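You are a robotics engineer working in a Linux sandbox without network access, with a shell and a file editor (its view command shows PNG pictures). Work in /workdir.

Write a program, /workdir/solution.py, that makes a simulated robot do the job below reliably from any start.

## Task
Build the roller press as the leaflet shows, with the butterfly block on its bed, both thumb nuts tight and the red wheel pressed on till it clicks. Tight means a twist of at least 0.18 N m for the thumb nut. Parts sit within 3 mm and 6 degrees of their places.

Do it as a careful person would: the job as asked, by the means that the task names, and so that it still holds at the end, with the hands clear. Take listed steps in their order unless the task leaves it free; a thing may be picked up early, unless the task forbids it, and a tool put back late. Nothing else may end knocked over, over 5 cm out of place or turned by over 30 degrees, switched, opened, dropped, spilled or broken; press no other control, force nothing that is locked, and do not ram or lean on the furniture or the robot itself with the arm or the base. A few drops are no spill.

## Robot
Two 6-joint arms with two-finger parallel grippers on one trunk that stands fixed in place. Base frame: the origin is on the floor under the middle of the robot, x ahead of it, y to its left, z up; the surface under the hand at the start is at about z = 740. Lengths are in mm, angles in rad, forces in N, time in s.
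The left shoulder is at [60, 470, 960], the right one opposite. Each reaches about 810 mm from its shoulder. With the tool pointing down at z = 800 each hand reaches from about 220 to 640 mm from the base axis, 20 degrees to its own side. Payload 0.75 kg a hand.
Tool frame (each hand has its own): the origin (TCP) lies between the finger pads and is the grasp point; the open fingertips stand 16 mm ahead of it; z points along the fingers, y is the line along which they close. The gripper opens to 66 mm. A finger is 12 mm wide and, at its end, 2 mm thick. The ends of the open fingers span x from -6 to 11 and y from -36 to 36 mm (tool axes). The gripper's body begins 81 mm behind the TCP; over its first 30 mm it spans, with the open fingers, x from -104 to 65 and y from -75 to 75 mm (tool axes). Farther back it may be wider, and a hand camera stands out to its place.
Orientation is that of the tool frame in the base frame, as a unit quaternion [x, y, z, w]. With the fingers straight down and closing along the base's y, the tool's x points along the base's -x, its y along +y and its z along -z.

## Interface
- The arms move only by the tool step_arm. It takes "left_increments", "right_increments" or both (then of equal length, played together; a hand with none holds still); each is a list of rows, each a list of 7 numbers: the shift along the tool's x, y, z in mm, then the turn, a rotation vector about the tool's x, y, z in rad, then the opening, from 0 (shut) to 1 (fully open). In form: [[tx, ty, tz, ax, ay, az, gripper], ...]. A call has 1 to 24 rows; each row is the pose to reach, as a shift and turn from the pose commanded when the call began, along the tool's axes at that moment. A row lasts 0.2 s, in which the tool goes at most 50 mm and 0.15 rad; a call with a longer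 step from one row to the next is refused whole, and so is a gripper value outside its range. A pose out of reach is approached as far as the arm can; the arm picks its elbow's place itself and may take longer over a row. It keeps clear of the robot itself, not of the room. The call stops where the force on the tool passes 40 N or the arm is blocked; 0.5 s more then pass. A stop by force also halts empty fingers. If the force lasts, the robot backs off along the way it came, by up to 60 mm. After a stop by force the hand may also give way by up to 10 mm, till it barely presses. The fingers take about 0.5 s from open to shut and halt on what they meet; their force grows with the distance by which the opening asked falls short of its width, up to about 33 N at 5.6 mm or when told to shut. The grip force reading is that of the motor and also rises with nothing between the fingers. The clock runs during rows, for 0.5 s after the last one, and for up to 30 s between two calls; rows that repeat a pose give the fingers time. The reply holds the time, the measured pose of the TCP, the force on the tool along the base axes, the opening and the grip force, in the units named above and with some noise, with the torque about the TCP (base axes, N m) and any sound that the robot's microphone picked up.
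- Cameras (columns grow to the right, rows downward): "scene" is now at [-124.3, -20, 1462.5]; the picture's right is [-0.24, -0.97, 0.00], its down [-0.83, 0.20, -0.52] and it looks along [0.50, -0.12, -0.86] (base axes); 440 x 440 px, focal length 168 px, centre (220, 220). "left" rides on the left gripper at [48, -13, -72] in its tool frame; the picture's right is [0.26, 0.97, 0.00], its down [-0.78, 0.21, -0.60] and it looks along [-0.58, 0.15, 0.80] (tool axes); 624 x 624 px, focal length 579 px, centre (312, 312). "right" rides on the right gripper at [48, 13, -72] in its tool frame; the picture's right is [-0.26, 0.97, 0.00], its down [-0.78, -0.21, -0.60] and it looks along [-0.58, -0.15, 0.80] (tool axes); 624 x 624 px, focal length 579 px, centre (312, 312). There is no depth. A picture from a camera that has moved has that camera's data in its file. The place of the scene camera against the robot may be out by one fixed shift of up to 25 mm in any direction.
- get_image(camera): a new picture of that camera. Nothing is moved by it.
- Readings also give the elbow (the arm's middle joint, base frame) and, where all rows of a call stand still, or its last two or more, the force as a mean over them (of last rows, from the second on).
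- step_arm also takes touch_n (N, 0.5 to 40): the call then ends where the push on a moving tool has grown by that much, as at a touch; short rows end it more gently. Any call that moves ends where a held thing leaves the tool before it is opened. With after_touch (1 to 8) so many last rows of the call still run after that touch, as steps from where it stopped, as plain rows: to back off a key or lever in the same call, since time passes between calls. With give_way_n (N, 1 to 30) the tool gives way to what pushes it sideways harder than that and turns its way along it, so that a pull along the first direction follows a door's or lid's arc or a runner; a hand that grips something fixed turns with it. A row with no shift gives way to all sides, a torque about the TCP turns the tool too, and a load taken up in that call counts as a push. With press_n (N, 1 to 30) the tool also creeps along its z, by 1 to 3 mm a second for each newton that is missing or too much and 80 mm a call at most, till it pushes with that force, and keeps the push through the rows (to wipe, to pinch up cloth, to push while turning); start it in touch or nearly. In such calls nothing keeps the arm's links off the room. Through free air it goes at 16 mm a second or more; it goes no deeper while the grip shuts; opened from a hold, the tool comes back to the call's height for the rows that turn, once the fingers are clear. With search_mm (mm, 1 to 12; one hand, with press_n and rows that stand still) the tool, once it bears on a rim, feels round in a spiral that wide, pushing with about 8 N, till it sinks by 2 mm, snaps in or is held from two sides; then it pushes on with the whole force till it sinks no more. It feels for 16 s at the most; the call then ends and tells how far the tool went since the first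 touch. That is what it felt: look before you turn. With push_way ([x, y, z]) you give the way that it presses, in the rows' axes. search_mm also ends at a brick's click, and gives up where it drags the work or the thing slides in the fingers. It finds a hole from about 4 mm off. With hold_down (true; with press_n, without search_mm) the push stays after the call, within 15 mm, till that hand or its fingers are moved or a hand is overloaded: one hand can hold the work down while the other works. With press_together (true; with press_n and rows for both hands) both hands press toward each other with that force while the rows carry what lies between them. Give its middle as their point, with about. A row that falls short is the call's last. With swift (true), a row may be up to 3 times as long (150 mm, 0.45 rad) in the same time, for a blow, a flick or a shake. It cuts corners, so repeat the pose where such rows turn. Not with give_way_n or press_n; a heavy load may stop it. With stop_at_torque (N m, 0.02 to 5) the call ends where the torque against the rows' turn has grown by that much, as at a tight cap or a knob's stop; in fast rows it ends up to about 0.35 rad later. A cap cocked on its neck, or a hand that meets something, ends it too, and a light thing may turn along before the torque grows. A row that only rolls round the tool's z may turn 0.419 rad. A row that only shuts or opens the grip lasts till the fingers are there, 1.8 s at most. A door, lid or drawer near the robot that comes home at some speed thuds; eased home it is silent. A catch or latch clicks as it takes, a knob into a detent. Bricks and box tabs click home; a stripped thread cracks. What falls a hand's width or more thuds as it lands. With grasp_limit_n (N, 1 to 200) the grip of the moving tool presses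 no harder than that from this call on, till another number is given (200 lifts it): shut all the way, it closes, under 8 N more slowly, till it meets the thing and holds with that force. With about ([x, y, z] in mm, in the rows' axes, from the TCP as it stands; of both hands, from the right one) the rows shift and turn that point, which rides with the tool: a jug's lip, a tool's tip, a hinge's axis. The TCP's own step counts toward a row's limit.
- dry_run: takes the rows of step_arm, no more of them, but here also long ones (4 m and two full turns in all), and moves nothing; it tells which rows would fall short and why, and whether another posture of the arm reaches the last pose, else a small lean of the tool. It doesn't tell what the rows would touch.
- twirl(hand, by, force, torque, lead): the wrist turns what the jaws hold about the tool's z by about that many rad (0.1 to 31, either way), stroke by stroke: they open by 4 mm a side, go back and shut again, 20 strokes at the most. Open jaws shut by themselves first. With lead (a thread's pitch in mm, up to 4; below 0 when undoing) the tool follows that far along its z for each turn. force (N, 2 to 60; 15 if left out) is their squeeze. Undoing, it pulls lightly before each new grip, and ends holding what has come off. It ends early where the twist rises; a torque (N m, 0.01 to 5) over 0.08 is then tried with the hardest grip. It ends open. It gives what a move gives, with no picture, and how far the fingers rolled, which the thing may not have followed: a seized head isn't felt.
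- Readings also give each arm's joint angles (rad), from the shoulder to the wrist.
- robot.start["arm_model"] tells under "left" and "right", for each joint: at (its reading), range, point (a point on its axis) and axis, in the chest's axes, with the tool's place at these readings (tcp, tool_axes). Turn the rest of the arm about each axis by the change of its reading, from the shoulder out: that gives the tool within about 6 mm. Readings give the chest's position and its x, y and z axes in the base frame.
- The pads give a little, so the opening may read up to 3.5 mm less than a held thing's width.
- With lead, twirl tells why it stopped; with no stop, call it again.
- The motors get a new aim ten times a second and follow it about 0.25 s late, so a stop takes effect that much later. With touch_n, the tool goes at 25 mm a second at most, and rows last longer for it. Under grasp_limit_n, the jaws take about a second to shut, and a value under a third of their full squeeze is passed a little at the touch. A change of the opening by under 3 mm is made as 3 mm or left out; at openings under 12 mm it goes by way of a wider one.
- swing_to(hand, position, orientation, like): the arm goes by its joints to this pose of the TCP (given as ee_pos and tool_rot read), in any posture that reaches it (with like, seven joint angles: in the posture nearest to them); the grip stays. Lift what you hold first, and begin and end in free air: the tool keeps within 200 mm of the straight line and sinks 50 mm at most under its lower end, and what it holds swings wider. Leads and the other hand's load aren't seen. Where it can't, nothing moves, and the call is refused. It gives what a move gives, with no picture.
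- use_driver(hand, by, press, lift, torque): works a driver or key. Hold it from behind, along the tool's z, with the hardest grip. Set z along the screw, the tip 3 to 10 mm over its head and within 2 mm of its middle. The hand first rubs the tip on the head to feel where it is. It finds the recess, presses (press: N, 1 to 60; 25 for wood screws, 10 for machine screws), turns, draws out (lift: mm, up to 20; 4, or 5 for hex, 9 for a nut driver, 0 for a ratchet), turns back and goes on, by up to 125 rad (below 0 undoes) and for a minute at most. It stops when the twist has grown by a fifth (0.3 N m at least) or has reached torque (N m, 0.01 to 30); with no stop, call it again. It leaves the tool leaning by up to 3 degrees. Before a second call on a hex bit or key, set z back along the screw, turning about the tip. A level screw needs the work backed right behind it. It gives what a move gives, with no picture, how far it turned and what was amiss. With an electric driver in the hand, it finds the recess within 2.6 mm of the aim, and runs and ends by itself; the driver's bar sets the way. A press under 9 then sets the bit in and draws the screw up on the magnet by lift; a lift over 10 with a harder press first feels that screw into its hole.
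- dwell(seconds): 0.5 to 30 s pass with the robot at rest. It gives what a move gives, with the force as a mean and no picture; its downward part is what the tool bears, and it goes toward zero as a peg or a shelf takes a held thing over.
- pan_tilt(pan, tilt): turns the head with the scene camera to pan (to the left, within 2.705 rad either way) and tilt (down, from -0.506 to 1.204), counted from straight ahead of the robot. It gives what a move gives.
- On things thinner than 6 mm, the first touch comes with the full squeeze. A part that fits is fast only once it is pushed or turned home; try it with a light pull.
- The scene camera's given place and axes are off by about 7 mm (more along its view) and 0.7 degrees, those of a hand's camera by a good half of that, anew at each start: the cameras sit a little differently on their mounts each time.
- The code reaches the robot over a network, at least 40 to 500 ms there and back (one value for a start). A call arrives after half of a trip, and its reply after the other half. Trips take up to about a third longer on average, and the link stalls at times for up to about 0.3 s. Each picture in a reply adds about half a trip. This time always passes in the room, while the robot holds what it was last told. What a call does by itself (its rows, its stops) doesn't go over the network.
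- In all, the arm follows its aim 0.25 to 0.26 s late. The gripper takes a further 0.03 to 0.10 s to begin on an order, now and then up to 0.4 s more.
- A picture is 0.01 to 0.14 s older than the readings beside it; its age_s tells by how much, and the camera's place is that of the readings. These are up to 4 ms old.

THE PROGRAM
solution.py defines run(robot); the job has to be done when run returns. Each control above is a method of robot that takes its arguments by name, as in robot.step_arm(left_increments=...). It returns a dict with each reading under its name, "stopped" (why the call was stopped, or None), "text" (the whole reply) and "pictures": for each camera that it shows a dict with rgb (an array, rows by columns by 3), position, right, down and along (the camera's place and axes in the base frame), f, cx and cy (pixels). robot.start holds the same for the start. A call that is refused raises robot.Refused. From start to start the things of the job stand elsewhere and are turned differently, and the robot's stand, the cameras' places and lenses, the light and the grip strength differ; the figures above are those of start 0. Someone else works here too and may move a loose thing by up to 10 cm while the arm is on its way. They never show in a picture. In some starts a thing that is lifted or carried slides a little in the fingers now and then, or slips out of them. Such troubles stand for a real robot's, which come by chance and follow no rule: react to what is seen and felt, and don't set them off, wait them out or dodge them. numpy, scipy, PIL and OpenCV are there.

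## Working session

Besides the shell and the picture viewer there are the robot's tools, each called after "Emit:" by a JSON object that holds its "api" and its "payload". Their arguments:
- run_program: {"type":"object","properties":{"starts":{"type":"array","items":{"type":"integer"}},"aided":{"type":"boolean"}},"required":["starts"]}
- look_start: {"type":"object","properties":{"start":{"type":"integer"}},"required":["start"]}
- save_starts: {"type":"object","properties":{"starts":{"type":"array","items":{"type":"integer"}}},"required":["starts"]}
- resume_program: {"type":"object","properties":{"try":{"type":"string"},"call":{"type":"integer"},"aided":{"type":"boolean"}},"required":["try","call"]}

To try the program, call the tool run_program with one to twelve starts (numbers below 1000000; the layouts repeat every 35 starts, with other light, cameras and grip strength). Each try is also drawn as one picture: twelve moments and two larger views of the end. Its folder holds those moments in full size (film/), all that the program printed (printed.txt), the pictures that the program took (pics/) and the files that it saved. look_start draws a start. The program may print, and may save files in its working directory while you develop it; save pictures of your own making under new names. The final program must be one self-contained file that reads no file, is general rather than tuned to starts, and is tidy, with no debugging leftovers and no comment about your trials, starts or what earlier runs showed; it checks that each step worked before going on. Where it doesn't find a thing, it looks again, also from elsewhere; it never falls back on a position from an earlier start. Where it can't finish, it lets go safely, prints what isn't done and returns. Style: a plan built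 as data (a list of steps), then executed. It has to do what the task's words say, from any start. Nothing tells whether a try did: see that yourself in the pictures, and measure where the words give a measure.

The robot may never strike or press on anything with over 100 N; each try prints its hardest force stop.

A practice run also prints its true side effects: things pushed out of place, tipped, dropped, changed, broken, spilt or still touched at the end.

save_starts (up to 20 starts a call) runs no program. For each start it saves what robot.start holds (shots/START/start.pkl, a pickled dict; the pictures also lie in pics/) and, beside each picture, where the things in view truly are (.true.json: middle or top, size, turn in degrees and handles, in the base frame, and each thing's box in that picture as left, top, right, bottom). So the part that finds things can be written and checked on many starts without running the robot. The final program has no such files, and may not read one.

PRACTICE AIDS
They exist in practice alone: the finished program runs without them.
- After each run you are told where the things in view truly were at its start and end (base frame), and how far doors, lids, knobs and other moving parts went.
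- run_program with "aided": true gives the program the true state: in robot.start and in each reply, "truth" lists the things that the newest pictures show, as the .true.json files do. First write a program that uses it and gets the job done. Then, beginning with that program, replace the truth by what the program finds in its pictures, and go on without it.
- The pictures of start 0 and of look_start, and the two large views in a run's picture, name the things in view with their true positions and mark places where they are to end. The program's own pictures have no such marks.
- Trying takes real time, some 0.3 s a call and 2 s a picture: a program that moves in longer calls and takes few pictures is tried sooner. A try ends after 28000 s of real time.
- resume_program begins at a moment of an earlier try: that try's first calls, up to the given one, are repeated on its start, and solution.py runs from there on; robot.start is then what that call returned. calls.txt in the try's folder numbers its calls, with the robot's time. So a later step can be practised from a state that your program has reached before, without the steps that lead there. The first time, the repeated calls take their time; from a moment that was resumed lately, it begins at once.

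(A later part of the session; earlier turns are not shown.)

```bash
cd /workdir/dev; cat reach.py layout.py
```

```text
from world import *

SLAB = Solid([box(-400, 1400, -1200, 1200, TABLE - 200, TABLE)], 2000)
ROBOT_PLATE = Solid([box(-400, 188, -900, 900, 600, 850)], 25)
SHELF = Solid([box(0, 500, 0, 600, -100, 310)], 25)
SWEEP = Solid([prism(circle(115, n=12), 2, -160, -75)], 25)
HAND_OUTLINE = np.insert(np.vstack([*finger_pieces(), *palm_pieces(-1, 1)]), 3, 1, axis=1)
BACK_OFF = 45.0
HOVER = 14.0
TIP = pose((4.2, 0, 15))


class Room:
    """A set of obstacles."""

    def __init__(self, obstacles):
        self.obstacles = [(solid, T, inv(T)) for solid, T in obstacles]
        self.backs = np.array([back for _, _, back in self.obstacles])
        self.low, self.high = np.array([(solid.low, solid.high) for solid, _ in obstacles]).transpose(1, 0, 2)

    def gap(self, movers, limit):
        """How near the movers come to an obstacle, or limit if that is less."""
        for solid, T in movers:
            middle = (self.backs @ T @ np.append(solid.middle, 1))[:, :3]
            apart = np.linalg.norm(middle - middle.clip(self.low, self.high), axis=1) - solid.radius
            for k in np.flatnonzero(apart < limit):
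                other, _, back = self.obstacles[k]
                M = back @ T
                limit = other.nearest(apply(M, solid.probes), limit)
                limit = solid.nearest(apply(inv(M), other.probes), limit)
                if limit <= 0:
                    return 0.0
        return limit


def obstacles(world, *but):
    """The table, the robot's own plate, the shelf to the left of the table, and the things."""
    furniture = [(SLAB, np.eye(4)), (ROBOT_PLATE, np.eye(4)), (SHELF, pose((*world.middle() + (35, 465), TABLE)))]
    return furniture + [(thing.shape, thing.pose()) for thing in world.real() if thing not in but]


def strain(q):
    """How awkward postures are: stretched out, near a joint's end, or out of reach (inf)."""
    stretched = np.maximum(0.95 - q[..., 2], 0) / 0.25
    cramped = np.maximum(0.25 - np.minimum(q - LOWEST, HIGHEST - q), 0) / 0.12
    return np.where(q[..., 2] > 0.42, stretched ** 2 + (cramped ** 2).sum(-1), np.inf)


class Grasp:
    """Where the tool is in a thing's frame while it holds it."""

    def __init__(self, across, width, point, cost, flip, lean, on_axis):
        self.width, self.lean, self.cost = width, lean, cost + (lean / 35) ** 2
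        R = rot("z", 90 * (1 - across) + flip) @ DOWN
        dip = 5 * (abs(np.sin(np.radians(lean))) + np.cos(np.radians(lean)) - 1)
        self.T = pose(np.add(point, (0, 0, dip)), R @ rot("y", lean)) @ pose(-PAD[:3, 3] * (not on_axis, 1, 1))


@functools.cache
def grasps(kind):
    leans = [0] if kind is NUT else range(-140, 141, 10) if kind in (BEARING, PRESSER) else range(-70, 71, 10)
    found = [Grasp(*pinch, flip, lean, kind is NUT) for pinch in kind.pinches for flip in (0, 180) for lean in leans]
    for grasp in found if kind is WHEEL else ():
        grasp.cost += 2.5 * (0.6 + grasp.T[0, 2])
    return found


class Berth:
    """A place at which a thing is taken up or put down, with the ways in which a hand can do so.

    The thing moves along way over the length of travel; the open hand moves along its fingers."""

    def __init__(self, kind, T, way, travel, room, spare):
        self.kind, self.T, self.room, self.spare = kind, T, room, spare
        self.way, self.travel = np.array(way, float), travel
        self.options = [(grasp, T @ twin @ grasp.T) for grasp in grasps(kind) for twin in kind.twins]
        self.index = np.repeat(np.arange(len(grasps(kind))), len(kind.twins))
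        self.tools = np.array([tool for _, tool in self.options])
        self.stations = np.stack([self.tools @ pose((0, 0, -BACK_OFF)), self.tools, shifted(self.tools, self.way * travel)], 1)
        self.crowding = np.where(self.tools[:, 2, 2] < -0.25, np.nan, np.inf)
        self.chosen = {}

    def twin(self, k):
        return self.kind.twins[k % len(self.kind.twins)]

    def opening(self, k):
        return min(self.options[k][0].width + self.spare, OPEN)

    def tightness(self, k):
        """The cost of the hand's coming close to other things with option k."""
        if np.isnan(self.crowding[k]):
            grasp, tool = self.options[k]
            sweep = [(tool @ pose((0, 0, -back)), self.opening(k)) for back in np.linspace(0, BACK_OFF, 4)]
            sweep += [(shifted(tool, self.way * up), grasp.width) for up in np.arange(self.travel, 0, -15)]
            gap = 6.0
            for T, opening in sweep:
                gap = gap and self.room.gap(hand_solids(T, opening), gap)
            self.crowding[k] = ((6 - gap) / 3) ** 2 if gap > 0.9 else np.inf
        return self.crowding[k]

    def strains(self, arm, frames=np.eye(4), wanted=True):
        """The arm's strain for each option that is wanted, with the berth put into each of the frames."""
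        live = np.flatnonzero((self.crowding != np.inf) & wanted)
        tools = frames[..., None, None, :, :] @ self.stations[live]
        q = arm.joints(tools, rough=True)
        costs = np.full(frames.shape[:-2] + (len(self.options),), np.inf)
        x, z = np.moveaxis(tools[..., 1:, [0, 2], :] @ HAND_OUTLINE.T, -2, 0)
        steady = (abs(q - q[..., 1:2, :]).max((-1, -2)) < 1) & ((x > ROBOT_PLATE.high[0]) | (z > ROBOT_PLATE.high[2])).all((-1, -2))
        costs[..., live] = np.where(steady, strain(q) @ (0.2, 0.4, 0.4), np.inf)
        return costs

    def best(self, arm):
        """For each grasp, the cheapest option and its cost."""
        if arm not in self.chosen:
            costs = self.strains(arm).reshape(-1, len(self.kind.twins))
            for g, row in enumerate(costs):
                least = np.inf
                for k in np.argsort(row):
                    row[k] = row[k] + self.tightness(g * len(row) + k) if row[k] < least - 0.3 else np.inf
                    least = min(least, row[k])
            self.chosen[arm] = np.arange(len(costs)) * costs.shape[1] + costs.argmin(1), costs.min(1)
        return self.chosen[arm]

    def costs_in(self, arms, frames, given):
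        """The least cost in each of the frames, over the arms and over the grasps that have a cost given."""
        costs = []
        for arm, prior in zip(arms, given):
            prior = (prior + np.array([grasp.cost for grasp in grasps(self.kind)]))[self.index]
            own = [self.tightness(k) if cost < prior.min() + 4 else np.inf for k, cost in enumerate(prior)] + prior
            costs.append((self.strains(arm, frames, own < own.min() + 4) + own).min(1))
        return np.min(costs, axis=0)

    def costs(self, arms):
        return [self.best(arm)[1] for arm in arms]


class Hold:
    """Stands in for the berth of a thing that is in a hand already: only the grasp that it is held by will do."""

    def __init__(self, thing):
        self.arm, self.count = thing.carrier, len(grasps(thing.kind))

        def unlike(option):
            grasp, twin = grasps(thing.kind)[option[0]], option[1]
            return np.linalg.norm(untwist(thing.place.value @ twin @ grasp.T) / spread(4, 8)) + abs(grasp.width - self.arm.width)

        self.index, twin = min(itertools.product(range(self.count), thing.kind.twins), key=unlike)
        thing.turn(twin)

    def best(self, arm):
        return np.zeros(self.count, int), np.where((np.arange(self.count) == self.index) & (arm is self.arm), 0, np.inf)

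    def costs(self, arms):
        return [self.best(arm)[1] for arm in arms]


class Carry:
    """The easiest way for one of the arms to take a thing from one berth to another in one grip."""

    def __init__(self, thing, pick, place, arms):
        self.thing, self.pick, self.place = thing, pick, place
        own = [grasp.cost for grasp in grasps(thing.kind)]
        costs = np.add(pick.costs(arms), place.costs(arms)) + own
        a, g = np.unravel_index(costs.argmin(), costs.shape)
        self.cost, self.arm, self.grasp = costs[a, g], arms[a], grasps(thing.kind)[g]
        self.taking, self.putting = pick.best(self.arm)[0][g], place.best(self.arm)[0][g]


def movers(arm, q, held):
    """The parts of an arm that may meet something, with what it holds."""
    solids = arm_solids(arm, q)[:4]
    return solids + [(thing.shape, solids[2][1] @ thing.place.value) for thing in held]


def route(arm, goal, room, held, margin=18.0):
    """A clear way to the goal, as three paths of joint angles: up and out, across, and in. None if there is none."""

    @functools.cache
    def clear(a, b, need):
        count = int(abs(np.subtract(b, a)) @ (600, 600, 450, 200, 250, 120) / 25) + 2
        stations = np.random.default_rng(0).permutation(np.linspace(a, b, count))
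        return all(room.gap(movers(arm, q, held), need) >= need for q in stations)

    def open_path(path, need):
        return all(clear(tuple(a), tuple(b), need) for a, b in zip(path, path[1:]))

    def ways_out(q):
        T, gap = arm.tool(q), room.gap(movers(arm, q, held), margin)
        home = unit((arm.shoulder - T)[:3, 3] * (1, 1, 0))
        ways = [np.array([q])]
        for lean in (np.zeros(3), 0.55 * home, -T[:3, 2] / max(-T[2, 2], 0.5) * (1, 1, 0)):
            way = [q, *arm.joints(np.array([shifted(T, up * (lean + UP)) for up in range(30, 181, 30)]))]
            for n in range(1, len(way)):
                if not (abs(way[n] - way[n - 1]).max() < 0.5 and open_path(way[n - 1:n + 1], 0.6 * gap - 0.5)):
                    break
                ways.append(np.array(way[:n + 1]))
        return ways

    legs = [(out, np.array([out[-1], *over, back[-1]]), back[::-1]) for out, back, over
            in itertools.product(ways_out(arm.q), ways_out(goal), ([], [parked(arm)]))]
    legs.sort(key=lambda paths: np.linalg.norm(np.diff(np.vstack(paths), axis=0)[:, :3], axis=1).sum())
    for need in (margin, margin / 2):
        for paths in legs:
            if all(clear(end, end, need) for end in map(tuple, paths[1])) and open_path(paths[1], need):
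                return [path[1:] for path in paths]
    return None


def parked(arm):
    return arm.joints(pose((290, 0.9 * arm.shoulder[1, 3], 1020), DOWN))


def views(arm, focus, bearings, slopes, distances):
    """The joints and the camera poses at which an arm's camera looks at the focus."""
    ahead = np.degrees(np.arctan2(*(focus - arm.shoulder[:3, 3])[1::-1]))
    turns = Rotation.from_euler("ZY", [(ahead + b, s) for b in bearings for s in slopes], degrees=True).as_matrix()
    cameras = np.array([pose(focus - d * R[:, 0], R[:, [1, 2, 0]]) for R in turns for d in distances])
    q = arm.joints(cameras @ inv(arm.lens.value))
    easy = strain(q) < 3
    return q[easy], cameras[easy]


def poke(arm, point, room):
    """The easiest pose in which an arm's shut fingertips bear on a point from above; None if there is none."""
    turns = [(lean, rot("zxz", (-a, lean, a + yaw))) for lean in (0, 15, 30) for a in range(0, 360 if lean else 1, 45)
             for yaw in range(0, 360, 30)]
    tools = np.array([pose(point, R @ DOWN) @ inv(TIP) for _, R in turns])
    q = arm.joints(np.stack([tools, shifted(tools, (0, 0, 30))], 1))
    costs = strain(q).mean(1) + [(lean / 25) ** 2 for lean, _ in turns] + 0.2 * abs(q[:, 0] - arm.q).max(1)
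    for k in np.argsort(costs)[:np.isfinite(costs).sum()]:
        if room.gap(hand_solids(shifted(tools[k], (0, 0, 8)), 0, arm.name), 4) >= 4:
            return tools[k]
    return None
from reach import *

LIFT = 22.0
DETOUR = 9.0


def pick_berth(world, thing, *gone):
    if thing.carrier in world.arms:
        return Hold(thing)
    return Berth(thing.kind, thing.pose(), UP, LIFT, Room(obstacles(world, thing, *gone)), 10)


def place_berth(step, frame, room):
    way = frame[:3, :3] @ step.way
    return Berth(step.kind, shifted(frame @ step.place, way * step.short), way, step.travel + HOVER - step.short, room, 7)


def choose_site(world, steps):
    """The pose for the base, near the table's front edge, from which the arms can build with the least trouble."""
    base, (x, y) = world.of(BASE)[0], world.middle()
    here, gone = base.pose(), [base]
    ys, yaws = np.arange(-45, 86, 10) + y, np.arange(0, 360, 9)
    sites = np.array([pose((max(x - 140, 305), b, here[2, 3]), rot("z", yaw)) for b in ys for yaw in yaws])
    costs = abs((np.tile(yaws, len(ys)) - yaw_of(here) + 180) % 360 - 180) / 25 + 8 * sites[:, 0, 0] ** 2
    built = [(BASE.shape, np.eye(4)), (SLAB, pose((0, 0, -here[2, 3])))]
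    for step in steps:
        place = place_berth(step, np.eye(4), Room(built))
        built.append((step.kind.shape, step.place))
        things = sorted(set(world.of(step.kind)) - set(gone), key=lambda thing: thing.middle()[0])[:1]
        detour = place.costs_in(world.arms, sites, (0, 0)) + DETOUR
        direct = [place.costs_in(world.arms, sites, pick_berth(world, thing, *gone).costs(world.arms)) for thing in things]
        costs += np.min([detour, *direct], axis=0, initial=80)
        gone += things
    costs = uniform_filter(costs.reshape(len(ys), -1), 3, mode=("nearest", "wrap")).ravel()
    others = [thing for thing in world.real() if thing is not base]
    boards = Room([(thing.shape, thing.pose()) for thing in others])
    parts = Room([(thing.shape, thing.pose()) for thing in others if thing.kind is not BOARD])
    for site in sites[np.argsort(costs)]:
        if boards.gap([(BASE.shape, site)], 8) >= 8 and parts.gap([(BASE.shape, site)], 25) >= 25:
            return site
    return here


def free_spots(world, thing):
    """Points between the arms at which a thing can stand clear of the others, on the table or on a board."""
    x, y = world.middle()
    radius = np.linalg.norm((thing.shape.corners - thing.shape.middle)[:, :2], axis=1).max()
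    others = [apply(other.pose(), other.shape.corners) for other in world.real() if other is not thing and other.kind is not BOARD]
    spots = np.array([(a, b, TABLE) for a in np.arange(max(x - 175, 240), 560, 20) for b in np.arange(-260, 261, 20)])
    clear = spots[:, 0] - radius / 2 > x - 190
    for corners in others + world.stands:
        outline = ConvexHull(corners[:, :2]).equations
        clear &= (spots[:, :2] @ outline[:, :2].T + outline[:, 2]).max(1) > radius + 16
    for board in world.of(BOARD):
        outside = (abs(apply(inv(board.pose()), spots)[:, :2]) - board.shape.high[:2]).max(1)
        clear &= abs(outside) > min(radius, 38) + 6
        spots[outside < 0, 2] += board.shape.high[2]
    return spots[clear]


def relay(world, thing, pick, *onward):
    """The carry that brings a thing to a spot on the table, from which it can go on to the berths given, and the whole cost."""
    kind = thing.kind
    standing = pose(-kind.shape.middle * (1, 1, 0) - (0, 0, kind.shape.low[2]))
    spot = Berth(kind, standing, UP, LIFT, Room([(SLAB, pose((0, 0, -TABLE)))]), 10)
    yaws = range(0, 360 // (1 + kind.same_turned), 20) if kind is not NUT else [0]
    frames = np.array([pose(point, rot("z", yaw)) for point in free_spots(world, thing) for yaw in yaws])
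    room, best = Room(obstacles(world, thing)), (np.inf, None)
    if len(frames):
        costs = sum(spot.costs_in(world.arms, frames, berth.costs(world.arms)) for berth in (pick, *onward))
        for _ in range(12):
            k = costs.argmin()
            if costs[k] >= best[0] - 0.5:
                break
            real = Berth(kind, frames[k] @ standing, UP, LIFT, room, 10)
            carries = [Carry(thing, pick, real, world.arms), *(Carry(thing, real, place, world.arms) for place in onward)]
            best = min(best, (sum(carry.cost for carry in carries), carries[0]), key=lambda choice: choice[0])
            costs += 3 * (np.linalg.norm(frames[:, :3, 3] - frames[k, :3, 3], axis=1) < 30)
    return best


def next_carry(world, things, place):
    """The carry with which one of the things is best begun on its way to a place; None if there is none."""
    direct = [Carry(thing, pick_berth(world, thing), place, world.arms) for thing in things]
    choices = [(carry.cost, carry) for carry in direct]
    if min(cost for cost, _ in choices) > DETOUR:
        relays = [relay(world, carry.thing, carry.pick, place) for carry in direct]
        choices += [(cost + DETOUR - 3, carry) for cost, carry in relays]
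    cost, carry = min(choices, key=lambda choice: choice[0])
    return carry if cost < np.inf else None
```

```bash
cd /workdir/dev; cat world.py scout.py
```

```text
from sight import *
from arm import *

TABLE = 740.0
PAD = pose((4.2, 0, 10))
FINGER = Solid(finger_pieces(), 2.5)
PALMS = {"left": Solid(palm_pieces(-1)), "right": Solid(palm_pieces(1)), "either": Solid(palm_pieces(-1, 1))}
FOREARM = Solid([prism(circle(38, n=8), 2, -20, 320)])
UPPER_ARM = Solid([np.vstack([box(-30, 30, -45, 45, 0, 10), box(-30, 90, -45, 45, 290, 335)])])


def hand_solids(tool, opening, name="either"):
    side = pose((0, opening / 2, 0))
    return [(FINGER, tool @ side), (FINGER, tool @ np.diag([1.0, -1, 1, 1]) @ side), (PALMS[name], tool)]


def arm_solids(arm, q=None):
    frames = arm.frames(arm.q if q is None else q)
    return hand_solids(frames[-1] @ arm.slack.value, arm.width, arm.name) + [(FOREARM, frames[2]), (UPPER_ARM, frames[1])]


def upright_cov(T, mm, degrees):
    """A doubt given along the room's axes, in the axes of the pose T."""
    A = adjoint(pose(R=T[:3, :3].T))
    return A @ np.diag(spread(mm, degrees) ** 2) @ A.T


def grip_cov(T, mm, degrees):
    """A doubt given about the fingers' pads, in the axes of a thing that has the pose T in the hand."""
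    A = adjoint(inv(T) @ PAD)
    return A @ np.diag(spread(mm, degrees) ** 2) @ A.T


class Thing:
    """A thing whose pose is known relative to what carries it: the table, a hand or the base."""

    def __init__(self, kind, belief, T, cov):
        self.kind, self.shape, self.belief = kind, kind.shape, belief
        self.carrier, self.place = None, belief.add(T, cov)
        self.credit, self.way_out = 0.0, np.array(UP)
        self.width = self.opening = OPEN

    def pose(self):
        return self.place.value if self.carrier is None else self.carrier.pose() @ self.place.value

    def middle(self):
        return apply(self.pose(), self.shape.middle)

    def doubt(self):
        J = np.zeros((6, len(self.belief.cov))) if self.carrier is None else self.carrier.doubt()
        J[:, self.place.at] += adjoint(self.pose())
        return J

    def relative(self, frame):
        """How this thing moves against another thing or a hand with each unknown, in its own axes."""
        return adjoint(inv(self.pose())) @ (self.doubt() - (0 if frame is None else frame.doubt()))

    def hand_to(self, carrier):
        T = self.pose()
        self.belief.rebase(self.place, self.relative(carrier))
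        self.carrier, self.place.value = carrier, T if carrier is None else inv(carrier.pose()) @ T

    def turn(self, twin):
        """Counts the thing as turned in a way that leaves it looking the same."""
        J = np.zeros((6, len(self.belief.cov)))
        J[:, self.place.at] = adjoint(inv(twin))
        self.belief.rebase(self.place, J)
        self.place.value = self.place.value @ twin

    def unsettle(self, mm, degrees):
        self.belief.loosen(self.place, upright_cov(self.pose(), mm, degrees))

    def slide(self, mm, degrees):
        """Adds doubt as to how a thing sits between the fingers."""
        self.belief.loosen(self.place, grip_cov(self.place.value, (mm, 0.4, mm), (0.6, degrees, 0.6)))

    def pin(self, frame, local, sigma):
        """Takes in that the thing has this pose in the frame, give or take sigma along its own axes."""
        error = untwist(inv(self.pose()) @ (local if frame is None else frame.pose() @ local))
        self.belief.impose(self.relative(frame), error, sigma)

    def lay_flat(self):
        T = self.pose()
        level = pose((*T[:2, 3], TABLE + 2), rot("z", yaw_of(T)))
        self.pin(None, level, spread((1e3, 1e3, 0.3), (0.05, 0.05, 1e3)))


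class World:
    """The things on the table, as the pictures show them."""

    def __init__(self, belief, arms):
        self.belief, self.arms, self.things = belief, arms, []
        self.missed, self.stands = {}, []

    def of(self, kind):
        """The things of a kind, the best attested first."""
        return sorted((thing for thing in self.things if thing.kind is kind), key=lambda thing: -thing.credit)[:kind.count]

    def real(self):
        return [thing for thing in self.things if thing in self.of(thing.kind)]

    def picture(self, data, eye):
        back, covers = inv(eye.camera()), []
        for arm in self.arms:
            J = adjoint(inv(arm.tool())) @ (arm.doubt() - eye.camera_doubt(eye.q))
            unsure = min(np.sqrt(np.trace((J @ self.belief.cov @ J.T)[:3, :3])), 10)
            covers += [(solid, back @ T, 0.5 + unsure) for solid, T in arm_solids(arm)[:2 if arm is eye else 5]]
        return Picture(data, eye, covers)

    def blockers(self, picture, but=None):
        back = inv(picture.pose())
        others = [thing for thing in self.real() if thing is not but and thing.kind is not BOARD and thing.credit > 0.3]
        return picture.covers + [(thing.shape, back @ thing.pose(), 0.15) for thing in others]

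    def sight_doubt(self, picture, thing):
        J = adjoint(inv(thing.pose())) @ (thing.doubt() - picture.eye.camera_doubt(picture.q))
        return J, J @ self.belief.cov @ J.T

    def fit(self, picture, thing, more=0):
        cov = self.sight_doubt(picture, thing)[1] + 3 * self.floor(picture, thing) + more
        return picture.fit(thing.shape, inv(picture.pose()) @ thing.pose(), cov, self.blockers(picture, thing))

    def learn(self, picture, thing, fit):
        J = self.sight_doubt(picture, thing)[0]
        trusted = thing.kind is BASE or thing.credit > 0.55 and not thing.kind.fixed
        self.belief.measure(J, fit.pull, fit.information, self.floor(picture, thing), None if trusted else thing.place)

    def floor(self, picture, thing):
        """How finely a pose can be told from a picture at best."""
        ray = apply(inv(thing.pose()), picture.pose()[:3, 3]) - thing.shape.middle
        mm = 0.25 * np.linalg.norm(ray) / picture.f + 2 * thing.kind.fixed
        cov = np.diag(spread(mm, 0.05 + 30 * mm / thing.shape.radius) ** 2)
        cov[:3, :3] += np.outer(ray, ray) * (0.15 / thing.shape.radius) ** 2
        A = adjoint(pose(thing.shape.middle))
        return A @ cov @ A.T

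    def match(self, picture, thing):
        """Fits a thing to a picture, also where it has shifted, and learns from the fit if it is a good one."""
        fit = self.fit(picture, thing)
        if fit and fit.share > 0.3 and (fit.quality < 0.65 or fit.surprise > 25):
            fit = (self.fit_slid if thing.carrier in self.arms else self.fit_shoved)(picture, thing, fit) or fit
        if fit and fit.good:
            self.learn(picture, thing, fit)
        return fit

    def fit_shoved(self, picture, thing, fit):
        """A clearly better fit, if there is one, of a thing that may have been shoved a little."""
        wide = self.fit(picture, thing, upright_cov(thing.pose(), 6, 4))
        if wide is None or wide.verdict < max(fit.verdict + 0.12, 0.15):
            return None
        thing.unsettle(6, 4)
        return wide

    def fit_slid(self, picture, thing, fit):
        """A clearly better fit, if there is one, of a thing that may have swung or slid between the fingers."""
        tool, hold, blockers = thing.carrier.tool(), thing.place.value, self.blockers(picture, thing)
        hand, cov = inv(picture.pose()) @ tool, self.sight_doubt(picture, thing)[1] + self.floor(picture, thing)
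        guesses = [shifted(hold, -by * tool[2, :3] * (1, 0, 1)) for by in (0, 5, 10, 15)]
        guesses += [PAD @ pose(R=rot("y", angle)) @ inv(PAD) @ hold for angle in (-40, -25, -12, 12, 25, 40)]
        fits = [picture.fit(thing.shape, hand @ T, cov + grip_cov(T, (3, 0.3, 3), (0.5, 5, 0.5)), blockers) for T in guesses]
        best = max(filter(None, fits), key=lambda fit: fit.quality * min(fit.share, 0.5), default=None)
        if best is None or best.quality < max(0.4, fit.verdict + 0.46):
            return None
        change = untwist(inv(hand @ PAD) @ best.T @ inv(hold) @ PAD) * (1, 0, 1, 0, 1, 0)
        thing.place.value = PAD @ twist(change) @ inv(PAD) @ hold
        thing.slide(2, 3)
        return self.fit(picture, thing)

    def match_fingers(self, picture):
        """Learns from the hand's own fingertips how its camera sits. False if they are not made out."""
        arm, floor = picture.eye, np.diag(spread(0.15, 0.2) ** 2)
        tips = Shape(mirrored([finger_pieces()[0] + (0, arm.width / 2, 0)], 1), ["black"], step=1)
        J = adjoint(inv(arm.tool())) @ (arm.doubt() - arm.camera_doubt(arm.q))
        cov, T = J @ self.belief.cov @ J.T + floor, inv(arm.lens.value)
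        fits = [picture.fit(tips, T, cov, [], shifted(T, by)) for by in [(0, 0, 0), *4 * np.eye(3), *-4 * np.eye(3)]]
        fit = max(filter(None, fits), key=lambda fit: fit.edges, default=None)
        if fit is None or fit.edges < 0.6:
            return False
        self.belief.measure(J, fit.pull, fit.information, floor)
        return True

    def examine(self, picture, thing):
        """Fits a loose thing, and tries whether it lies in another way than was thought."""
        fit = self.match(picture, thing)
        doubtful = fit and fit.share > 0.6 and fit.quality < (0.7 if thing.kind.rocks else 0.4)
        if doubtful and thing.credit <= 1 and not thing.kind.fixed:
            fit = self.challenge(picture, thing, fit)
        if fit and fit.good and thing.kind is WHEEL:
            self.find_hole(picture, thing)
        return fit

    def find_hole(self, picture, wheel):
        """Tells the wheel's two faces apart by the dark hole in one of them."""
        T = inv(picture.pose()) @ wheel.pose()
        facing = unit(inv(T)[:3, 3])[0]
        rings = apply(T, flat(np.vstack([circle(1.8, n=8), circle(9, n=8)]), 0, 9 * np.sign(facing)))
        if abs(facing) > 0.25 and picture.shows(rings, self.blockers(picture, wheel)).all():
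            x, y = picture.pixels(rings).round().astype(int).T
            inner, outer = np.median(picture.rgb[y, x, 0].reshape(2, 8), axis=1)
            if (inner < 0.8 * outer) != (facing < 0):
                wheel.turn(pose(R=rot("z", 180)))

    def review(self, picture):
        """Checks the loose things against a picture and forgets those that have gone."""
        for thing in sorted(self.things, key=lambda thing: -thing.credit * thing.shape.radius):
            if thing.carrier is None:
                fit = self.examine(picture, thing)
                if fit and fit.share > 0.35 and thing.credit <= 1:
                    thing.credit = min(thing.credit + fit.share * fit.verdict, 1)
                if thing.credit < 0:
                    self.forget(thing)

    def forget(self, thing):
        self.things.remove(thing)
        self.missed[thing.kind] = np.append(thing.middle()[:2], TABLE)

    def middle(self):
        """The middle of the work area, between the two boards."""
        marks = [board.middle()[:2] - (0, np.copysign(280, board.middle()[1])) for board in self.of(BOARD)]
        marks = marks or [base.middle()[:2] for base in self.of(BASE)] or [self.arms[0].shoulder[:2, 3] * (1, 0) + (400, 0)]
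        return np.mean(marks, axis=0)

    def on_table(self, point):
        behind = [apply(inv(leaflet.pose()), point) for leaflet in self.of(LEAFLET)]
        return 200 < point[0] < 950 and abs(point[1]) < 750 and not any(x > -10 and abs(y) < 220 for x, y, _ in behind)

    def search(self, picture, kind, tries=8):
        """Looks all over a picture for things of a kind that are not known yet."""
        C, blockers = picture.pose(), self.blockers(picture)

        def wanted(ray):
            point = meets(C, ray, kind.height)
            return self.on_table(point) and picture.shows(apply(inv(C), [point]), [(solid, T, 2) for solid, T, _ in blockers])[0]

        reach = np.linalg.norm(meets(C, np.array([0, 0, 1]), kind.height) - C[:3, 3])
        rays = itertools.islice(picture.blobs(kind.paint, kind.girth * picture.f / reach, wanted), tries)
        for fit in contenders(picture, kind, rays, blockers):
            if fit.share > 0.45 and fit.quality > 0.5 and self.on_table(apply(C @ fit.T, kind.shape.middle)):
                self.adopt(picture, kind, fit)

    def challenge(self, picture, thing, fit):
        """Tries whether a loose thing lies in quite another way than was thought; gives the better fit."""
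        ray = apply(inv(picture.pose()) @ thing.pose(), thing.kind.patch)
        for rival in contenders(picture, thing.kind, [ray / ray[2]], self.blockers(picture, thing))[:1]:
            unlike = min(shape_gap(thing.shape, rival.T @ twin, fit.T) for twin in thing.kind.twins) > 0.22
            if unlike and rival.quality > max(fit.quality + 0.05, 0.5):
                self.settle(picture, thing, rival)
                return rival
        return fit

    def settle(self, picture, thing, fit):
        """Forgets where a thing was, and takes it to rest on the table as the fit has it."""
        T = picture.pose() @ fit.T
        rest = shifted(T, (0, 0, TABLE + thing.kind.rise(T) - apply(T, thing.shape.middle)[2]))
        thing.carrier, thing.place.value = None, rest
        self.belief.loosen(thing.place, upright_cov(T, (60, 60, 5), 20), keep=0)
        fit.pull = fit.information @ untwist(inv(rest) @ T)
        thing.credit = 0.0
        self.learn(picture, thing, fit)
        thing.credit = fit.share * fit.verdict

    def adopt(self, picture, kind, fit):
        """Takes a find for a thing, unless a better one fills that space."""
        T, credit = picture.pose() @ fit.T, fit.share * fit.verdict
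        rivals = [thing for thing in self.things if thing.kind.fixed == kind.fixed and clash(thing, kind, T)]
        if any(thing.credit >= credit for thing in rivals):
            return
        thing = Thing(kind, self.belief, T, np.zeros(6))
        self.settle(picture, thing, fit)
        self.things = [other for other in self.things if other not in rivals] + [thing]
        if kind is WHEEL:
            self.find_hole(picture, thing)


def meets(camera, ray, height):
    """Where a camera's ray comes down to a height over the table."""
    way = camera[:3, :3] @ ray
    return camera[:3, 3] + way * (TABLE + height - camera[2, 3]) / min(way[2], -0.05)


def contenders(picture, kind, rays, blockers):
    """The fits of a kind that rests on the table near these rays, the best first."""
    C, shape, guesses, fits = picture.pose(), kind.shape, [], []
    for ray in rays:
        patches = [apply(T, kind.patch) for T in kind.stances]
        poses = inv(C) @ [shifted(T, meets(C, ray, patch[2]) - patch) for T, patch in zip(kind.stances, patches)]
        guesses += picture.scan(shape, poses, [1 if T[2, 2] > 0.8 else 0.85 for T in kind.stances])
    guesses = [T for score, T in sorted(guesses, key=lambda guess: -guess[0])[:4 + 3 * kind.count] if score > 0.12]
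    guesses += [T @ pose(R=rot("z", 180)) for T in guesses[:2] if not (kind.same_turned or kind.fixed or kind is NUT)]
    for T in guesses:
        middle = apply(T, shape.middle)
        T = shifted(C @ T, meets(C, middle, kind.rise(C @ T)) - apply(C, middle))
        cov = upright_cov(T, 4 + shape.radius / 25, (8, 8, 8) if kind.rocks else (2.5, 2.5, 6))
        fits.append(picture.fit(shape, inv(C) @ T, cov, blockers))
    return sorted(filter(None, fits), key=lambda fit: -fit.share * fit.verdict)


def clash(thing, kind, T):
    """Whether a thing of this kind at T would stand in much the same place as the thing."""
    A = inv(thing.pose()) @ T
    if kind.fixed:
        return kind is thing.kind and np.linalg.norm(A[:2, 3]) < 260
    inside = [(a.distance(apply(M, b.spots)) < 2).mean() for a, b, M in ((thing.shape, kind.shape, A), (kind.shape, thing.shape, inv(A)))]
    return max(inside) > 0.25
from layout import *
from body import *


class Scout:
    """Takes the arms about safely and finds things with their cameras."""

    def __init__(self, robot):
        self.robot, self.body = robot, Body(robot)
        self.belief = self.body.belief
        self.world, self.head = World(self.belief, self.body.arms), Head(self.belief, robot.start)
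        self.lenses = {arm: Picture(robot.start["pictures"][arm.name], arm, []) for arm in self.body.arms}

    def look(self, eye):
        return self.world.picture(self.robot.get_image(camera=eye.name)["pictures"][eye.name], eye)

    def held(self, arm):
        return [thing for thing in self.world.things if thing.carrier is arm]

    def room(self, arm, *but):
        return Room(obstacles(self.world, *self.held(arm), *but) + arm_solids(self.body.other(arm)))

    def travel(self, arm, q):
        """Takes an arm to a posture by a clear path. False if there is none."""
        paths = route(arm, q, self.room(arm), self.held(arm))
        for path, speed in zip(paths or (), (18, 32, 14)):
            if len(path):
                self.body.follow(arm, path, speed)
        return paths is not None

    def go(self, arm, q):
        """Takes an arm to a posture; the other arm makes way if need be."""
        if np.isnan(q).any():
            raise Trouble(f"a pose is out of the {arm.name} arm's reach")
        other = self.body.other(arm)
        roomy = Room(arm_solids(other)).gap(movers(arm, q, self.held(arm)), 70) >= 70
        if not (roomy and self.travel(arm, q) or self.park(other) and self.travel(arm, q)):
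            raise Trouble(f"no clear path for the {arm.name} arm")

    def park(self, arm):
        return abs(arm.q - parked(arm)).max() < 0.1 or self.travel(arm, parked(arm))

    def sight(self, arm, camera, points, blockers):
        """Which points an arm's camera would show from a pose."""
        back = inv(camera)
        fingers = [(solid, T, 2) for solid, T in hand_solids(inv(arm.lens.value), arm.width)[:2]]
        return self.lenses[arm].shows(apply(back, points), fingers + [(solid, back @ T, 1) for solid, T in blockers])

    def visit(self, arm, choices, also=()):
        """Takes an arm to the first of some postures that is clear, also of the solids given. False if none is."""
        room = Room(obstacles(self.world, *self.held(arm)) + arm_solids(self.body.other(arm)) + list(also))
        for q in choices:
            if room.gap(movers(arm, q, self.held(arm)), 25) >= 25 and self.travel(arm, q):
                self.body.relax(arm)
                return True
        return False

    def face(self, arm, focus, subjects, also=(), bearings=range(-60, 61, 15), slopes=(25, 35, 45, 55), distances=(230, 280, 330, 390)):
        """Turns an arm's camera on the focus from where it best shows the subjects' edges near there."""
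        q, cameras = views(arm, focus, bearings, slopes, distances)
        standing = [(thing.shape, thing.pose()) for thing in self.world.real() if thing.carrier not in self.body.arms]
        blockers = [(shape, T) for shape, T in standing if np.linalg.norm(apply(T, shape.middle) - focus) < 200] + list(also)
        worth = np.array([1 / np.linalg.norm(camera[:3, 3] - focus) for camera in cameras]) * np.exp(-0.3 * abs(q - arm.q).max(1))
        for shape, T in subjects:
            points = apply(T, shape.probes)
            points = points[np.argsort(np.linalg.norm(points - focus, axis=1))[:300]][::4]
            others = [(solid, P) for solid, P in blockers if not np.allclose(P, T)]
            worth *= [self.sight(arm, camera, points, others).mean() + 0.02 for camera in cameras]
        return self.visit(arm, q[np.argsort(-worth)], also)

    def study(self, eye, kinds=PARTS):
        """Takes a picture, checks the known things against it and seeks those that are missing."""
        picture = self.look(eye)
        self.world.review(picture)
        for kind in kinds:
            if sum(thing.credit > 0.6 for thing in self.world.of(kind)) < kind.count:
                self.world.search(picture, kind)

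    def get_bearings(self):
        """Finds the base and its surroundings, and learns from it how the arms and cameras truly sit."""
        for arm in self.body.arms:
            self.body.regain(arm)
            self.body.follow(arm, [parked(arm)])
            self.world.match_fingers(self.look(arm))
        self.study(self.head, (LEAFLET, BASE, BOARD))
        base = self.find(BASE)
        base.lay_flat()
        for arm in self.body.arms:
            for bearing in (-35, 0, 35):
                if self.face(arm, base.middle(), [(base.shape, base.pose())], bearings=(bearing - 10, bearing, bearing + 10),
                             slopes=(40, 50, 60), distances=(300, 360)):
                    self.study(arm, (BOARD,))
            self.park(arm)

    def sweep(self, kinds, done, near=None, most=24):
        """Looks over the table from one place after another, first near a point if given, till done() holds."""
        if done():
            return True
        x, y = self.world.middle()
        grid = np.array([(a, b, TABLE + 15) for a in np.arange(x - 170, x + 330, 40) for b in np.arange(y - 520, y + 460, 40)])
        grid = grid[[self.world.on_table(point) for point in grid]]
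        need = np.where(grid[:, 0] < x + 160, 1, 0.3)
        if near is not None:
            need = 0.02 * need + np.exp(-(np.linalg.norm(grid - near, axis=1) / 90) ** 2)
        options = []
        for arm in self.body.arms:
            for focus in grid[::5]:
                for q, camera in zip(*views(arm, focus, (-30, 0, 30), (50, 65), (320,))):
                    close = np.linalg.norm(grid - camera[:3, 3], axis=1) < 430
                    options.append((arm, q, close & self.sight(arm, camera, grid, [])))
        for _ in range(most):
            if done():
                return True
            options.sort(key=lambda option: -(option[2] @ need) * np.exp(-0.15 * abs(option[1] - option[0].q).max()))
            while options and not self.visit(options[0][0], [options[0][1]]):
                options.pop(0)
            if options:
                arm, _, shown = options.pop(0)
                need[shown] *= 0.3
                self.study(arm, kinds)
        return done()

    def loose(self, kind, credit=0.25):
        return [thing for thing in self.world.of(kind) if thing.carrier is None and thing.credit > credit]

    def recount(self):
        """Looks round the places where things have gone missing."""
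        for kind, near in list(self.world.missed.items()):
            if kind in PARTS:
                self.sweep([kind], lambda: sum(thing.credit > 0.3 for thing in self.world.of(kind)) == kind.count, near, 10)
        self.world.missed = {}

    def find(self, kind):
        """A loose thing of a kind; if none is known, it is looked for."""
        if not self.sweep([kind], lambda: self.loose(kind)):
            raise Trouble(f"no {kind.name} is to be seen")
        return self.loose(kind)[0]

    def survey(self):
        kinds = (*PARTS, BOARD)
        self.sweep(kinds, lambda: all(len(self.loose(kind, 0.4)) == kind.count for kind in kinds), most=20)
        self.world.missed = {}
        self.world.stands = [apply(thing.pose(), thing.shape.corners) for thing in self.world.real()
                             if thing.kind in (CHEEK, REST, DRIVE, ROLLER, WHEEL, BED, BRIDGE)]
```

```bash
cd /workdir/dev; cat parts.py shape.py
```

```text
from shape import *

UP = (0, 0, 1)
RODS = ((68, 16), (-68, -16))


def flat(outline, axis, at):
    return np.insert(np.array(outline, float), axis, at, axis=1)


def base_shape():
    outline = rounded(85, 70, 8)
    end = prism(np.vstack([outline[outline[:, 0] > 0], [(54.5, 70), (54.5, -70)]]), 2, 0, 20)
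    plate = (mirrored([end] + mirrored([box(20.5, 54.5, 28.5, 70, 0, 20)], 1), 0)
             + mirrored([box(-20.5, 20.5, 56.5, 70, 0, 20), box(-20.5, 20.5, 28.5, 43.5, 0, 20)], 1)
             + [box(-39.5, 39.5, -28.5, 28.5, 0, 20), box(-54.5, 54.5, -70, 70, 0, 8)])
    rods = [np.vstack([prism(circle(4, x, y, 16), 2, 20, 125), flat(circle(3, x, y, 16), 2, 128)]) for x, y in RODS]
    label = flat([(-76, -62.7), (-32, -62.7), (-32, -46.3), (-76, -46.3)], 2, 20)
    return Shape(plate + rods, ["green"] * len(plate) + [""], [(label, UP, "warm")], step=3)


def cheek_shape():
    prong = prism([(8.1, 25), (28, 25), (28, 100), (10.1, 100), (8.1, 98)], 0, -7, 7)
    return Shape(mirrored([prong], 1) + [box(-7, 7, -28, 28, 0, 25)], ["green"])


def rest_shape():
    head = prism([(-20, 33), (20, 33), (34, 48), (34, 55), (-34, 55), (-34, 48)], 1, -6, 6)
    ear = prism([(29, 55), (34, 55), (34, 61), (30.6, 61), (29, 59.4)], 1, -6, 6)
    return Shape([box(-20, 20, -6, 6, 0, 33), head] + mirrored([ear], 0), ["white"])


def slider_shape(height, notch, paint, notch_below):
    """A bearing or a pressure block: a notched body between two flanges."""
    (y0, z0), (y1, z1), y2 = notch
    halves = ([(0, 0), (7.7, 0), (7.7, z0), (0, z0)], [(y0, z0), (7.7, z0), (7.7, z1), (y1, z1)],
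              [(y1, z1), (7.7, z1), (7.7, height), (y2, height)])
    pieces = [prism(half, 0, -10.5, 10.5) for half in halves] + mirrored([box(7.5, 10.5, 7.7, 13, 0, height)], 0)
    pieces = [piece * (1, 1, -1) + (0, 0, height) if notch_below else piece for piece in mirrored(pieces, 1)]
    return Shape(pieces, [paint], step=1.5)


def roller_shape(reach, paint):
    return Shape([prism(circle(15, n=32), 0, -33, 33), prism(circle(4, n=16), 0, -60, reach)], [paint, "steel"], spin=0)


def bed_shape():
    frame = [box(-26, 26, -80.6, -76.6, 8, 12), box(-26, 26, -39, -35, 8, 12)] + mirrored([box(22, 26, -76.6, -39, 8, 12)], 0)
    return Shape([box(-28, 28, -85, 85, 0, 8)] + frame, ["dark"], step=2.5)


def block_shape():
    wing = np.array([(1.6, 8.3), (5, 11.4), (10, 13.7), (14, 13.9), (16.5, 12.7), (17.8, 10.6), (16.9, 6.2), (13.3, 1.9),
                     (8.3, -1.1), (11.6, -6.8), (12, -9.6), (10.7, -11.7), (7.6, -12.2), (4, -10.4), (2, -8.6)])
    butterfly = flat(np.vstack([wing, wing[::-1] * (-1, 1)]), 2, 13.5)
    return Shape([box(-21, 21, -18, 18, 0, 12)], ["warm"], [(butterfly, UP, "teal")])


def bridge_shape():
    holes = [(flat(circle(4.7, x, y, 12), 2, 10), UP, "") for x, y in RODS]
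    return Shape([prism(rounded(82, 25, 6), 2, 0, 10)], ["green"], holes, step=2.5)


def nut_shape():
    return Shape([np.vstack([prism(circle(12.5), 2, 0, 13.5), flat(circle(11.3), 2, 15)])], ["gold"], step=1.5, spin=2)


def wheel_shape():
    return Shape([np.vstack([prism(circle(24.6, n=32), 0, -8, 8), prism(circle(23.6, n=32), 0, -9, 9)])], ["red"], [(flat(circle(4.4, n=12), 0, -9), (-1, 0, 0), "")], spin=0)


def finger_pieces():
    """One finger; y counts from half the opening."""
    tip = flat([(-0.7, 0), (9.2, 0), (9.2, 2), (-0.7, 2)], 2, 15.1)
    waist = flat([(-17, 4.4), (18, 4.4), (18, 21.5), (-17, 21.5)], 2, -29)
    return [np.vstack([tip, waist]), np.vstack([waist, box(-29, 31, 6.5, 29, -62, -52)]), box(-21, 21, 8, 30, -81, -62)]


def palm_pieces(*sides):
    housing = prism([(-28, -152), (-28, -125), (-62, -122), (-95, -101), (-115, -122), (-75, -155)], 1, -23, 23)
    return [box(-24, 26, -75, 75, -107, -81), box(-28, 24, -20, 20, -200, -107), housing,
            *(box(26, 68, 0, 28 * side, -95, -66) for side in sides)]


class Kind:
    """A sort of thing: its shape, the patch of paint it is spotted by, how it may lie and be pinched."""

    def __init__(self, name, count, shape, patch, pinches=(), lies=(np.eye(3),), same_turned=True, rocks=False, askew=180):
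        self.name, self.count, self.shape, self.pinches, self.rocks = name, count, shape, pinches, rocks
        self.paint, self.girth, self.patch = patch[0], patch[1], np.array(patch[2:] or shape.middle, float)
        self.same_turned, self.fixed = same_turned, askew < 180
        self.twins = [pose(R=rot("z", yaw)) for yaw in (0, 180)[:1 + same_turned]]
        if shape.spin is not None:
            self.twins = [twin @ pose(R=rot("xyz"[shape.spin], a)) for twin in self.twins for a in range(0, 360, 15)]
        tilts = [rot("zxz", (-a, 20, a)) for a in range(0, 360, 60) if rocks]
        turns = [rot("z", yaw) @ lie for lie in [*lies, *tilts] for yaw in range(-askew, askew + 1, 10)]
        turns = {self.looks(R): R for R in turns}.values()
        self.stances = [pose((0, 0, self.rise(pose(R=R)) - (R @ shape.middle)[2]), R) for R in turns]
        self.height = apply(self.stances[0], self.patch)[2]

    def looks(self, R):
        """A key that is the same for turns that cannot be told apart."""
        axes = slice(None) if self.shape.spin is None else self.shape.spin
        return min(tuple((R @ twin[:3, :3])[:, axes].round(1).flat) for twin in self.twins)

    def rise(self, T):
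        """About how high the middle stands over the table, turned as in T."""
        return 4 - ((self.shape.corners - self.shape.middle) @ T[2, :3]).min()


def pinches(across, width, *points, cost=0.0):
    """Ways to pinch across an axis, with the fingers' ends 5 mm beyond each point."""
    return [(across, width, point, cost) for point in points]


def slider_pinches(height, other):
    return (pinches(0, 21, (0, 0, height)) + pinches(0, 21, (0, 5, height), (0, 0, other), cost=0.7)
            + pinches(1, 26, (9, 0, 14), cost=2))


ON_SIDES = (np.eye(3), rot("y", 90), rot("x", 90), rot("x", 180))
BOARD = Kind("board", 2, Shape([box(-150, 150, -125, 125, 0, 6)], ["grey"], step=5), ("grey", 130), askew=20)
LEAFLET = Kind("leaflet", 1, Shape([prism([(0, 0), (1, 0), (126, 269), (125, 269)], 1, -210, 210)], ["paper"], step=8),
               ("paper", 170), same_turned=False, askew=30)
BASE = Kind("base", 1, base_shape(), ("green", 80, 0, 0, 20), pinches(1, 13.5, (0, 63.2, 15), (0, -63.2, 15)),
            same_turned=False)
CHEEK = Kind("cheek", 2, cheek_shape(), ("green", 35), pinches(1, 56, (0, 0, 84)) + pinches(0, 14, (0, 18, 84), cost=1.5),
             (np.eye(3), rot("y", 90)))
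BEARING = Kind("bearing", 2, slider_shape(20, ((2.1, 10), (4.6, 13), 6.4), "gold", False), ("gold", 16),
               slider_pinches(8, 14), ON_SIDES, rocks=True)
DRIVE = Kind("drive roller", 1, roller_shape(96, "steel"), ("steel", 25, 0, 0, 0), pinches(1, 30, (2, 0, -3)),
             same_turned=False)
REST = Kind("bed rest", 2, rest_shape(), ("white", 30), pinches(1, 12, (0, 0, 47)) + pinches(1, 12, (24, 0, 50), cost=0.7)
            + pinches(0, 40, (0, 0, 20), cost=3), (np.eye(3), rot("x", 90)))
BED = Kind("bed", 1, bed_shape(), ("dark", 45), pinches(0, 56, (0, 0, 6.5)) + pinches(0, 56, (0, -35, 6.5), (0, 35, 6.5), cost=0.5)
           + pinches(0, 56, (0, -67, 6.5), cost=3), same_turned=False, rocks=True)
BLOCK = Kind("butterfly block", 1, block_shape(), ("teal", 14, 0, 0, 13), pinches(0, 42, (0, 0, 10)) + pinches(1, 36, (0, 0, 10)),
             same_turned=False, rocks=True)
ROLLER = Kind("top roller", 1, roller_shape(60, "blue"), ("blue", 25), pinches(1, 30, (0, 0, -3)))
PRESSER = Kind("pressure block", 2, slider_shape(26, ((2.1, 18), (4.3, 21), 5.5), "black", True), ("black", 17),
               slider_pinches(20, 14), ON_SIDES, rocks=True)
BRIDGE = Kind("bridge", 1, bridge_shape(), ("green", 45), pinches(1, 50, (0, 0, 7)) + pinches(1, 50, (25, 0, 7), cost=1))
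NUT = Kind("thumb nut", 2, nut_shape(), ("gold", 13), pinches(1, 25, (0, 0, 9.5)) + pinches(1, 25, (0, 0, 12), cost=1.5), same_turned=False, rocks=True)
WHEEL = Kind("wheel", 1, wheel_shape(), ("red", 24), pinches(1, 49, (0, 0, -3)), (np.eye(3), rot("y", 90), rot("y", -90)),
             same_turned=False)
PARTS = (BASE, WHEEL, ROLLER, BLOCK, BRIDGE, CHEEK, NUT, BEARING, BED, REST, DRIVE, PRESSER)


class Step:
    """A step of the leaflet: a part, its place on the base, and how it gets there.

    The part comes in against the direction way, guided by the part of the earlier step host (else by the base)
    over the last travel mm, and pushed with force N; it is let go short mm before its place."""

    def __init__(self, kind, at, travel, host=None, short=0.0, way=UP, force=3.0, ending="seat"):
        self.kind, self.place, self.travel, self.short, self.way = kind, pose(at), travel, short, np.array(way, float)
        self.host, self.force, self.ending, self.thing = host, force, ending, None


def leaflet_steps():
    cheeks = [Step(CHEEK, (x, 0, 8), 12) for x in (47, -47)]
    drive, bed = Step(DRIVE, (0, 0, 48), 64), Step(BED, (0, 0, 63), 6)
    return [
        *cheeks,
        *(Step(BEARING, (x, 0, 33.5), 74.5, cheek) for x, cheek in zip((47, -47), cheeks)),
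        drive,
        *(Step(REST, (0, y, 8), 12) for y in (50, -50)),
        bed,
        Step(BLOCK, (0, -57.8, 71), 4, bed, short=1, force=0),
        Step(ROLLER, (0, 0, 86), 26),
        *(Step(PRESSER, (x, 0, 82), 26, cheek, short=6) for x, cheek in zip((47, -47), cheeks)),
        Step(BRIDGE, (0, 0, 108), 20.5),
        *(Step(NUT, (x, y, 118), 10, ending="screw") for x, y in RODS),
        Step(WHEEL, (96, 0, 48), 9, drive, way=(1, 0, 0), ending="press_on"),
    ]
from geo import *


class Solid:
    """A union of convex pieces."""

    def __init__(self, pieces, step=12.0):
        self.pieces, self.corners = pieces, np.vstack(pieces)
        self.hulls = [ConvexHull(piece) for piece in pieces]
        planes = [np.unique(hull.equations.round(6), axis=0) for hull in self.hulls]
        self.first = np.cumsum([0] + [len(p) for p in planes[:-1]])
        self.planes = np.vstack(planes)
        self.low, self.high = self.corners.min(0), self.corners.max(0)
        self.middle = (self.low + self.high) / 2
        self.radius = np.linalg.norm(self.corners - self.middle, axis=1).max()
        edges = []
        for piece, hull in zip(pieces, self.hulls):
            for i, around in enumerate(hull.neighbors):
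                for k, j in enumerate(around):
                    n1, n2 = hull.equations[[i, j], :3]
                    if j > i and n1 @ n2 < 0.9999:
                        edges.append((*piece[np.delete(hull.simplices[i], k)], n1, n2))
        self.edges = self._sample(edges, step)
        probes = np.vstack([self.corners, self.edges[:, 0]])
        self.probes = probes[np.unique((probes / step).round(), axis=0, return_index=True)[1]]

    @staticmethod
    def _sample(edges, step):
        """Points along the edges, each with the edge's direction and the normals of its two faces."""
        rows = []
        for a, b, n1, n2 in edges:
            length = np.linalg.norm(b - a)
            count = int(length / step + 0.7)
            rows += [(a + (b - a) * (k + 0.5) / count, (b - a) / length, n1, n2) for k in range(count)]
        return np.array(rows)

    def nearest(self, points, limit):
        """How near the nearest of the points comes, or limit if that is less."""
        points = points[((points > self.low - limit) & (points < self.high + limit)).all(1)]
        return min(self.distance(points).min(), limit) if len(points) else limit

    def distance(self, points):
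        """How far points lie outside (a lower bound); below zero inside."""
        d = points @ self.planes[:, :3].T + self.planes[:, 3]
        return np.maximum.reduceat(d, self.first, axis=1).min(1)

    def hides(self, eye, points, grow=-0.03):
        """Which of the sight lines from the eye to the points pass through the solid."""
        start = self.planes[:, :3] @ eye + self.planes[:, 3] - grow
        rate = (points - eye) @ self.planes[:, :3].T
        t = -start / np.where(abs(rate) < 1e-9, 1e-9, rate)
        enter = np.maximum.reduceat(np.where(rate < 0, t, -np.inf), self.first, axis=1)
        leave = np.minimum.reduceat(np.where(rate >= 0, t, np.inf), self.first, axis=1)
        return (np.maximum(enter, 0) < np.minimum(leave, 1)).any(1)

    def skin(self, count):
        """Points strewn evenly over the surface, with their normals and the numbers of their pieces."""
        rng = np.random.default_rng(0)
        faces = np.vstack([piece[hull.simplices] for piece, hull in zip(self.pieces, self.hulls)])
        normals = np.vstack([hull.equations[:, :3] for hull in self.hulls])
        owner = np.concatenate([[i] * len(hull.simplices) for i, hull in enumerate(self.hulls)])
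        area = np.linalg.norm(np.cross(faces[:, 1] - faces[:, 0], faces[:, 2] - faces[:, 0]), axis=1)
        k = np.searchsorted(np.cumsum(area), (np.arange(count) + 0.5) / count * area.sum())
        k = rng.permutation(k)
        points = (faces[k] * rng.dirichlet((1, 1, 1), count)[:, :, None]).sum(1)
        outer = self.distance(points + 0.1 * normals[k]) > 0.05
        return points[outer], normals[k][outer], owner[k][outer]


class Shape(Solid):
    """A solid with what a camera can see of it: points along its edges, and spots of its paints."""

    def __init__(self, pieces, paints, marks=(), step=2.0, spin=None):
        super().__init__(pieces, step)
        self.spin = spin
        rows = self.edges
        turn = np.radians(np.arange(5, 360, 10))[:, None, None]
        ring = rows[:, 0] + 0.05 * (np.cos(turn) * rows[:, 2] + np.sin(turn) * np.cross(rows[:, 1], rows[:, 2]))
        filled = np.mean([self.distance(points) < 1e-4 for points in ring], axis=0)
        smooth = (rows[:, 2] * rows[:, 3]).sum(1) > 0.9
        rows = rows[np.where(smooth, filled < 0.52, (abs(filled - 0.5) > 0.07) & (filled < 0.93))]
        rows = rows[np.unique((rows[:, 0] / (0.3 * step)).round(), axis=0, return_index=True)[1]]
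        solid = len(rows)
        for line, normal, _ in marks:
            flat = [(a, b, normal, -np.array(normal)) for a, b in zip(line, np.roll(line, 1, axis=0))]
            rows = np.vstack([rows, self._sample(flat, step)])
        self.drawn = np.arange(len(rows)) >= solid
        self.points, self.along, self.n1, self.n2 = rows.transpose(1, 0, 2)
        self.smooth = (self.n1 * self.n2).sum(1) > 0.9
        self.spots, self.facing, owner = self.skin(600)
        self.paint = np.array(paints, dtype=object)[np.minimum(owner, len(paints) - 1)]
        for line, normal, paint in marks:
            across = np.flatnonzero(np.array(normal) == 0)
            outline = line[:, across].astype(np.float32)
            inside = [cv2.pointPolygonTest(outline, tuple(spot[across]), False) > 0 for spot in self.spots]
            self.paint[inside & (self.facing @ normal > 0.9)] = paint
        self._views = {}

    def edges_from(self, eye):
        """The edge points that show from the eye, and for each whether it lies on the outline."""
        f1, f2 = ((eye - self.points) * self.n1).sum(1), ((eye - self.points) * self.n2).sum(1)
        k = np.flatnonzero(np.where(self.smooth, f1 * f2 < 0, (f1 > 0) | ((f2 > 0) & ~self.drawn)))
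        k = k[~self.hides(eye, self.points[k])]
        return k, f1[k] * f2[k] < 0

    def spots_from(self, eye):
        slant = (unit(eye - self.spots) * self.facing).sum(1)
        k = np.flatnonzero((slant > np.linspace(0.1, 0.9, len(slant))) & (self.paint != ""))
        return k[~self.hides(eye, self.spots[k])]

    def glance(self, eye):
        """A few edge points and spots that show from about there; kept for the next time."""
        key = tuple(np.round(unit(eye - self.middle) * 7))
        if key not in self._views:
            edges, outline = self.edges_from(eye)
            order = np.argsort(np.random.default_rng(0).random(len(edges)) * np.where(outline, 0.4, 1))
            self._views[key] = np.resize(edges[order], 80), np.resize(self.spots_from(eye), 30)
        return self._views[key]
```

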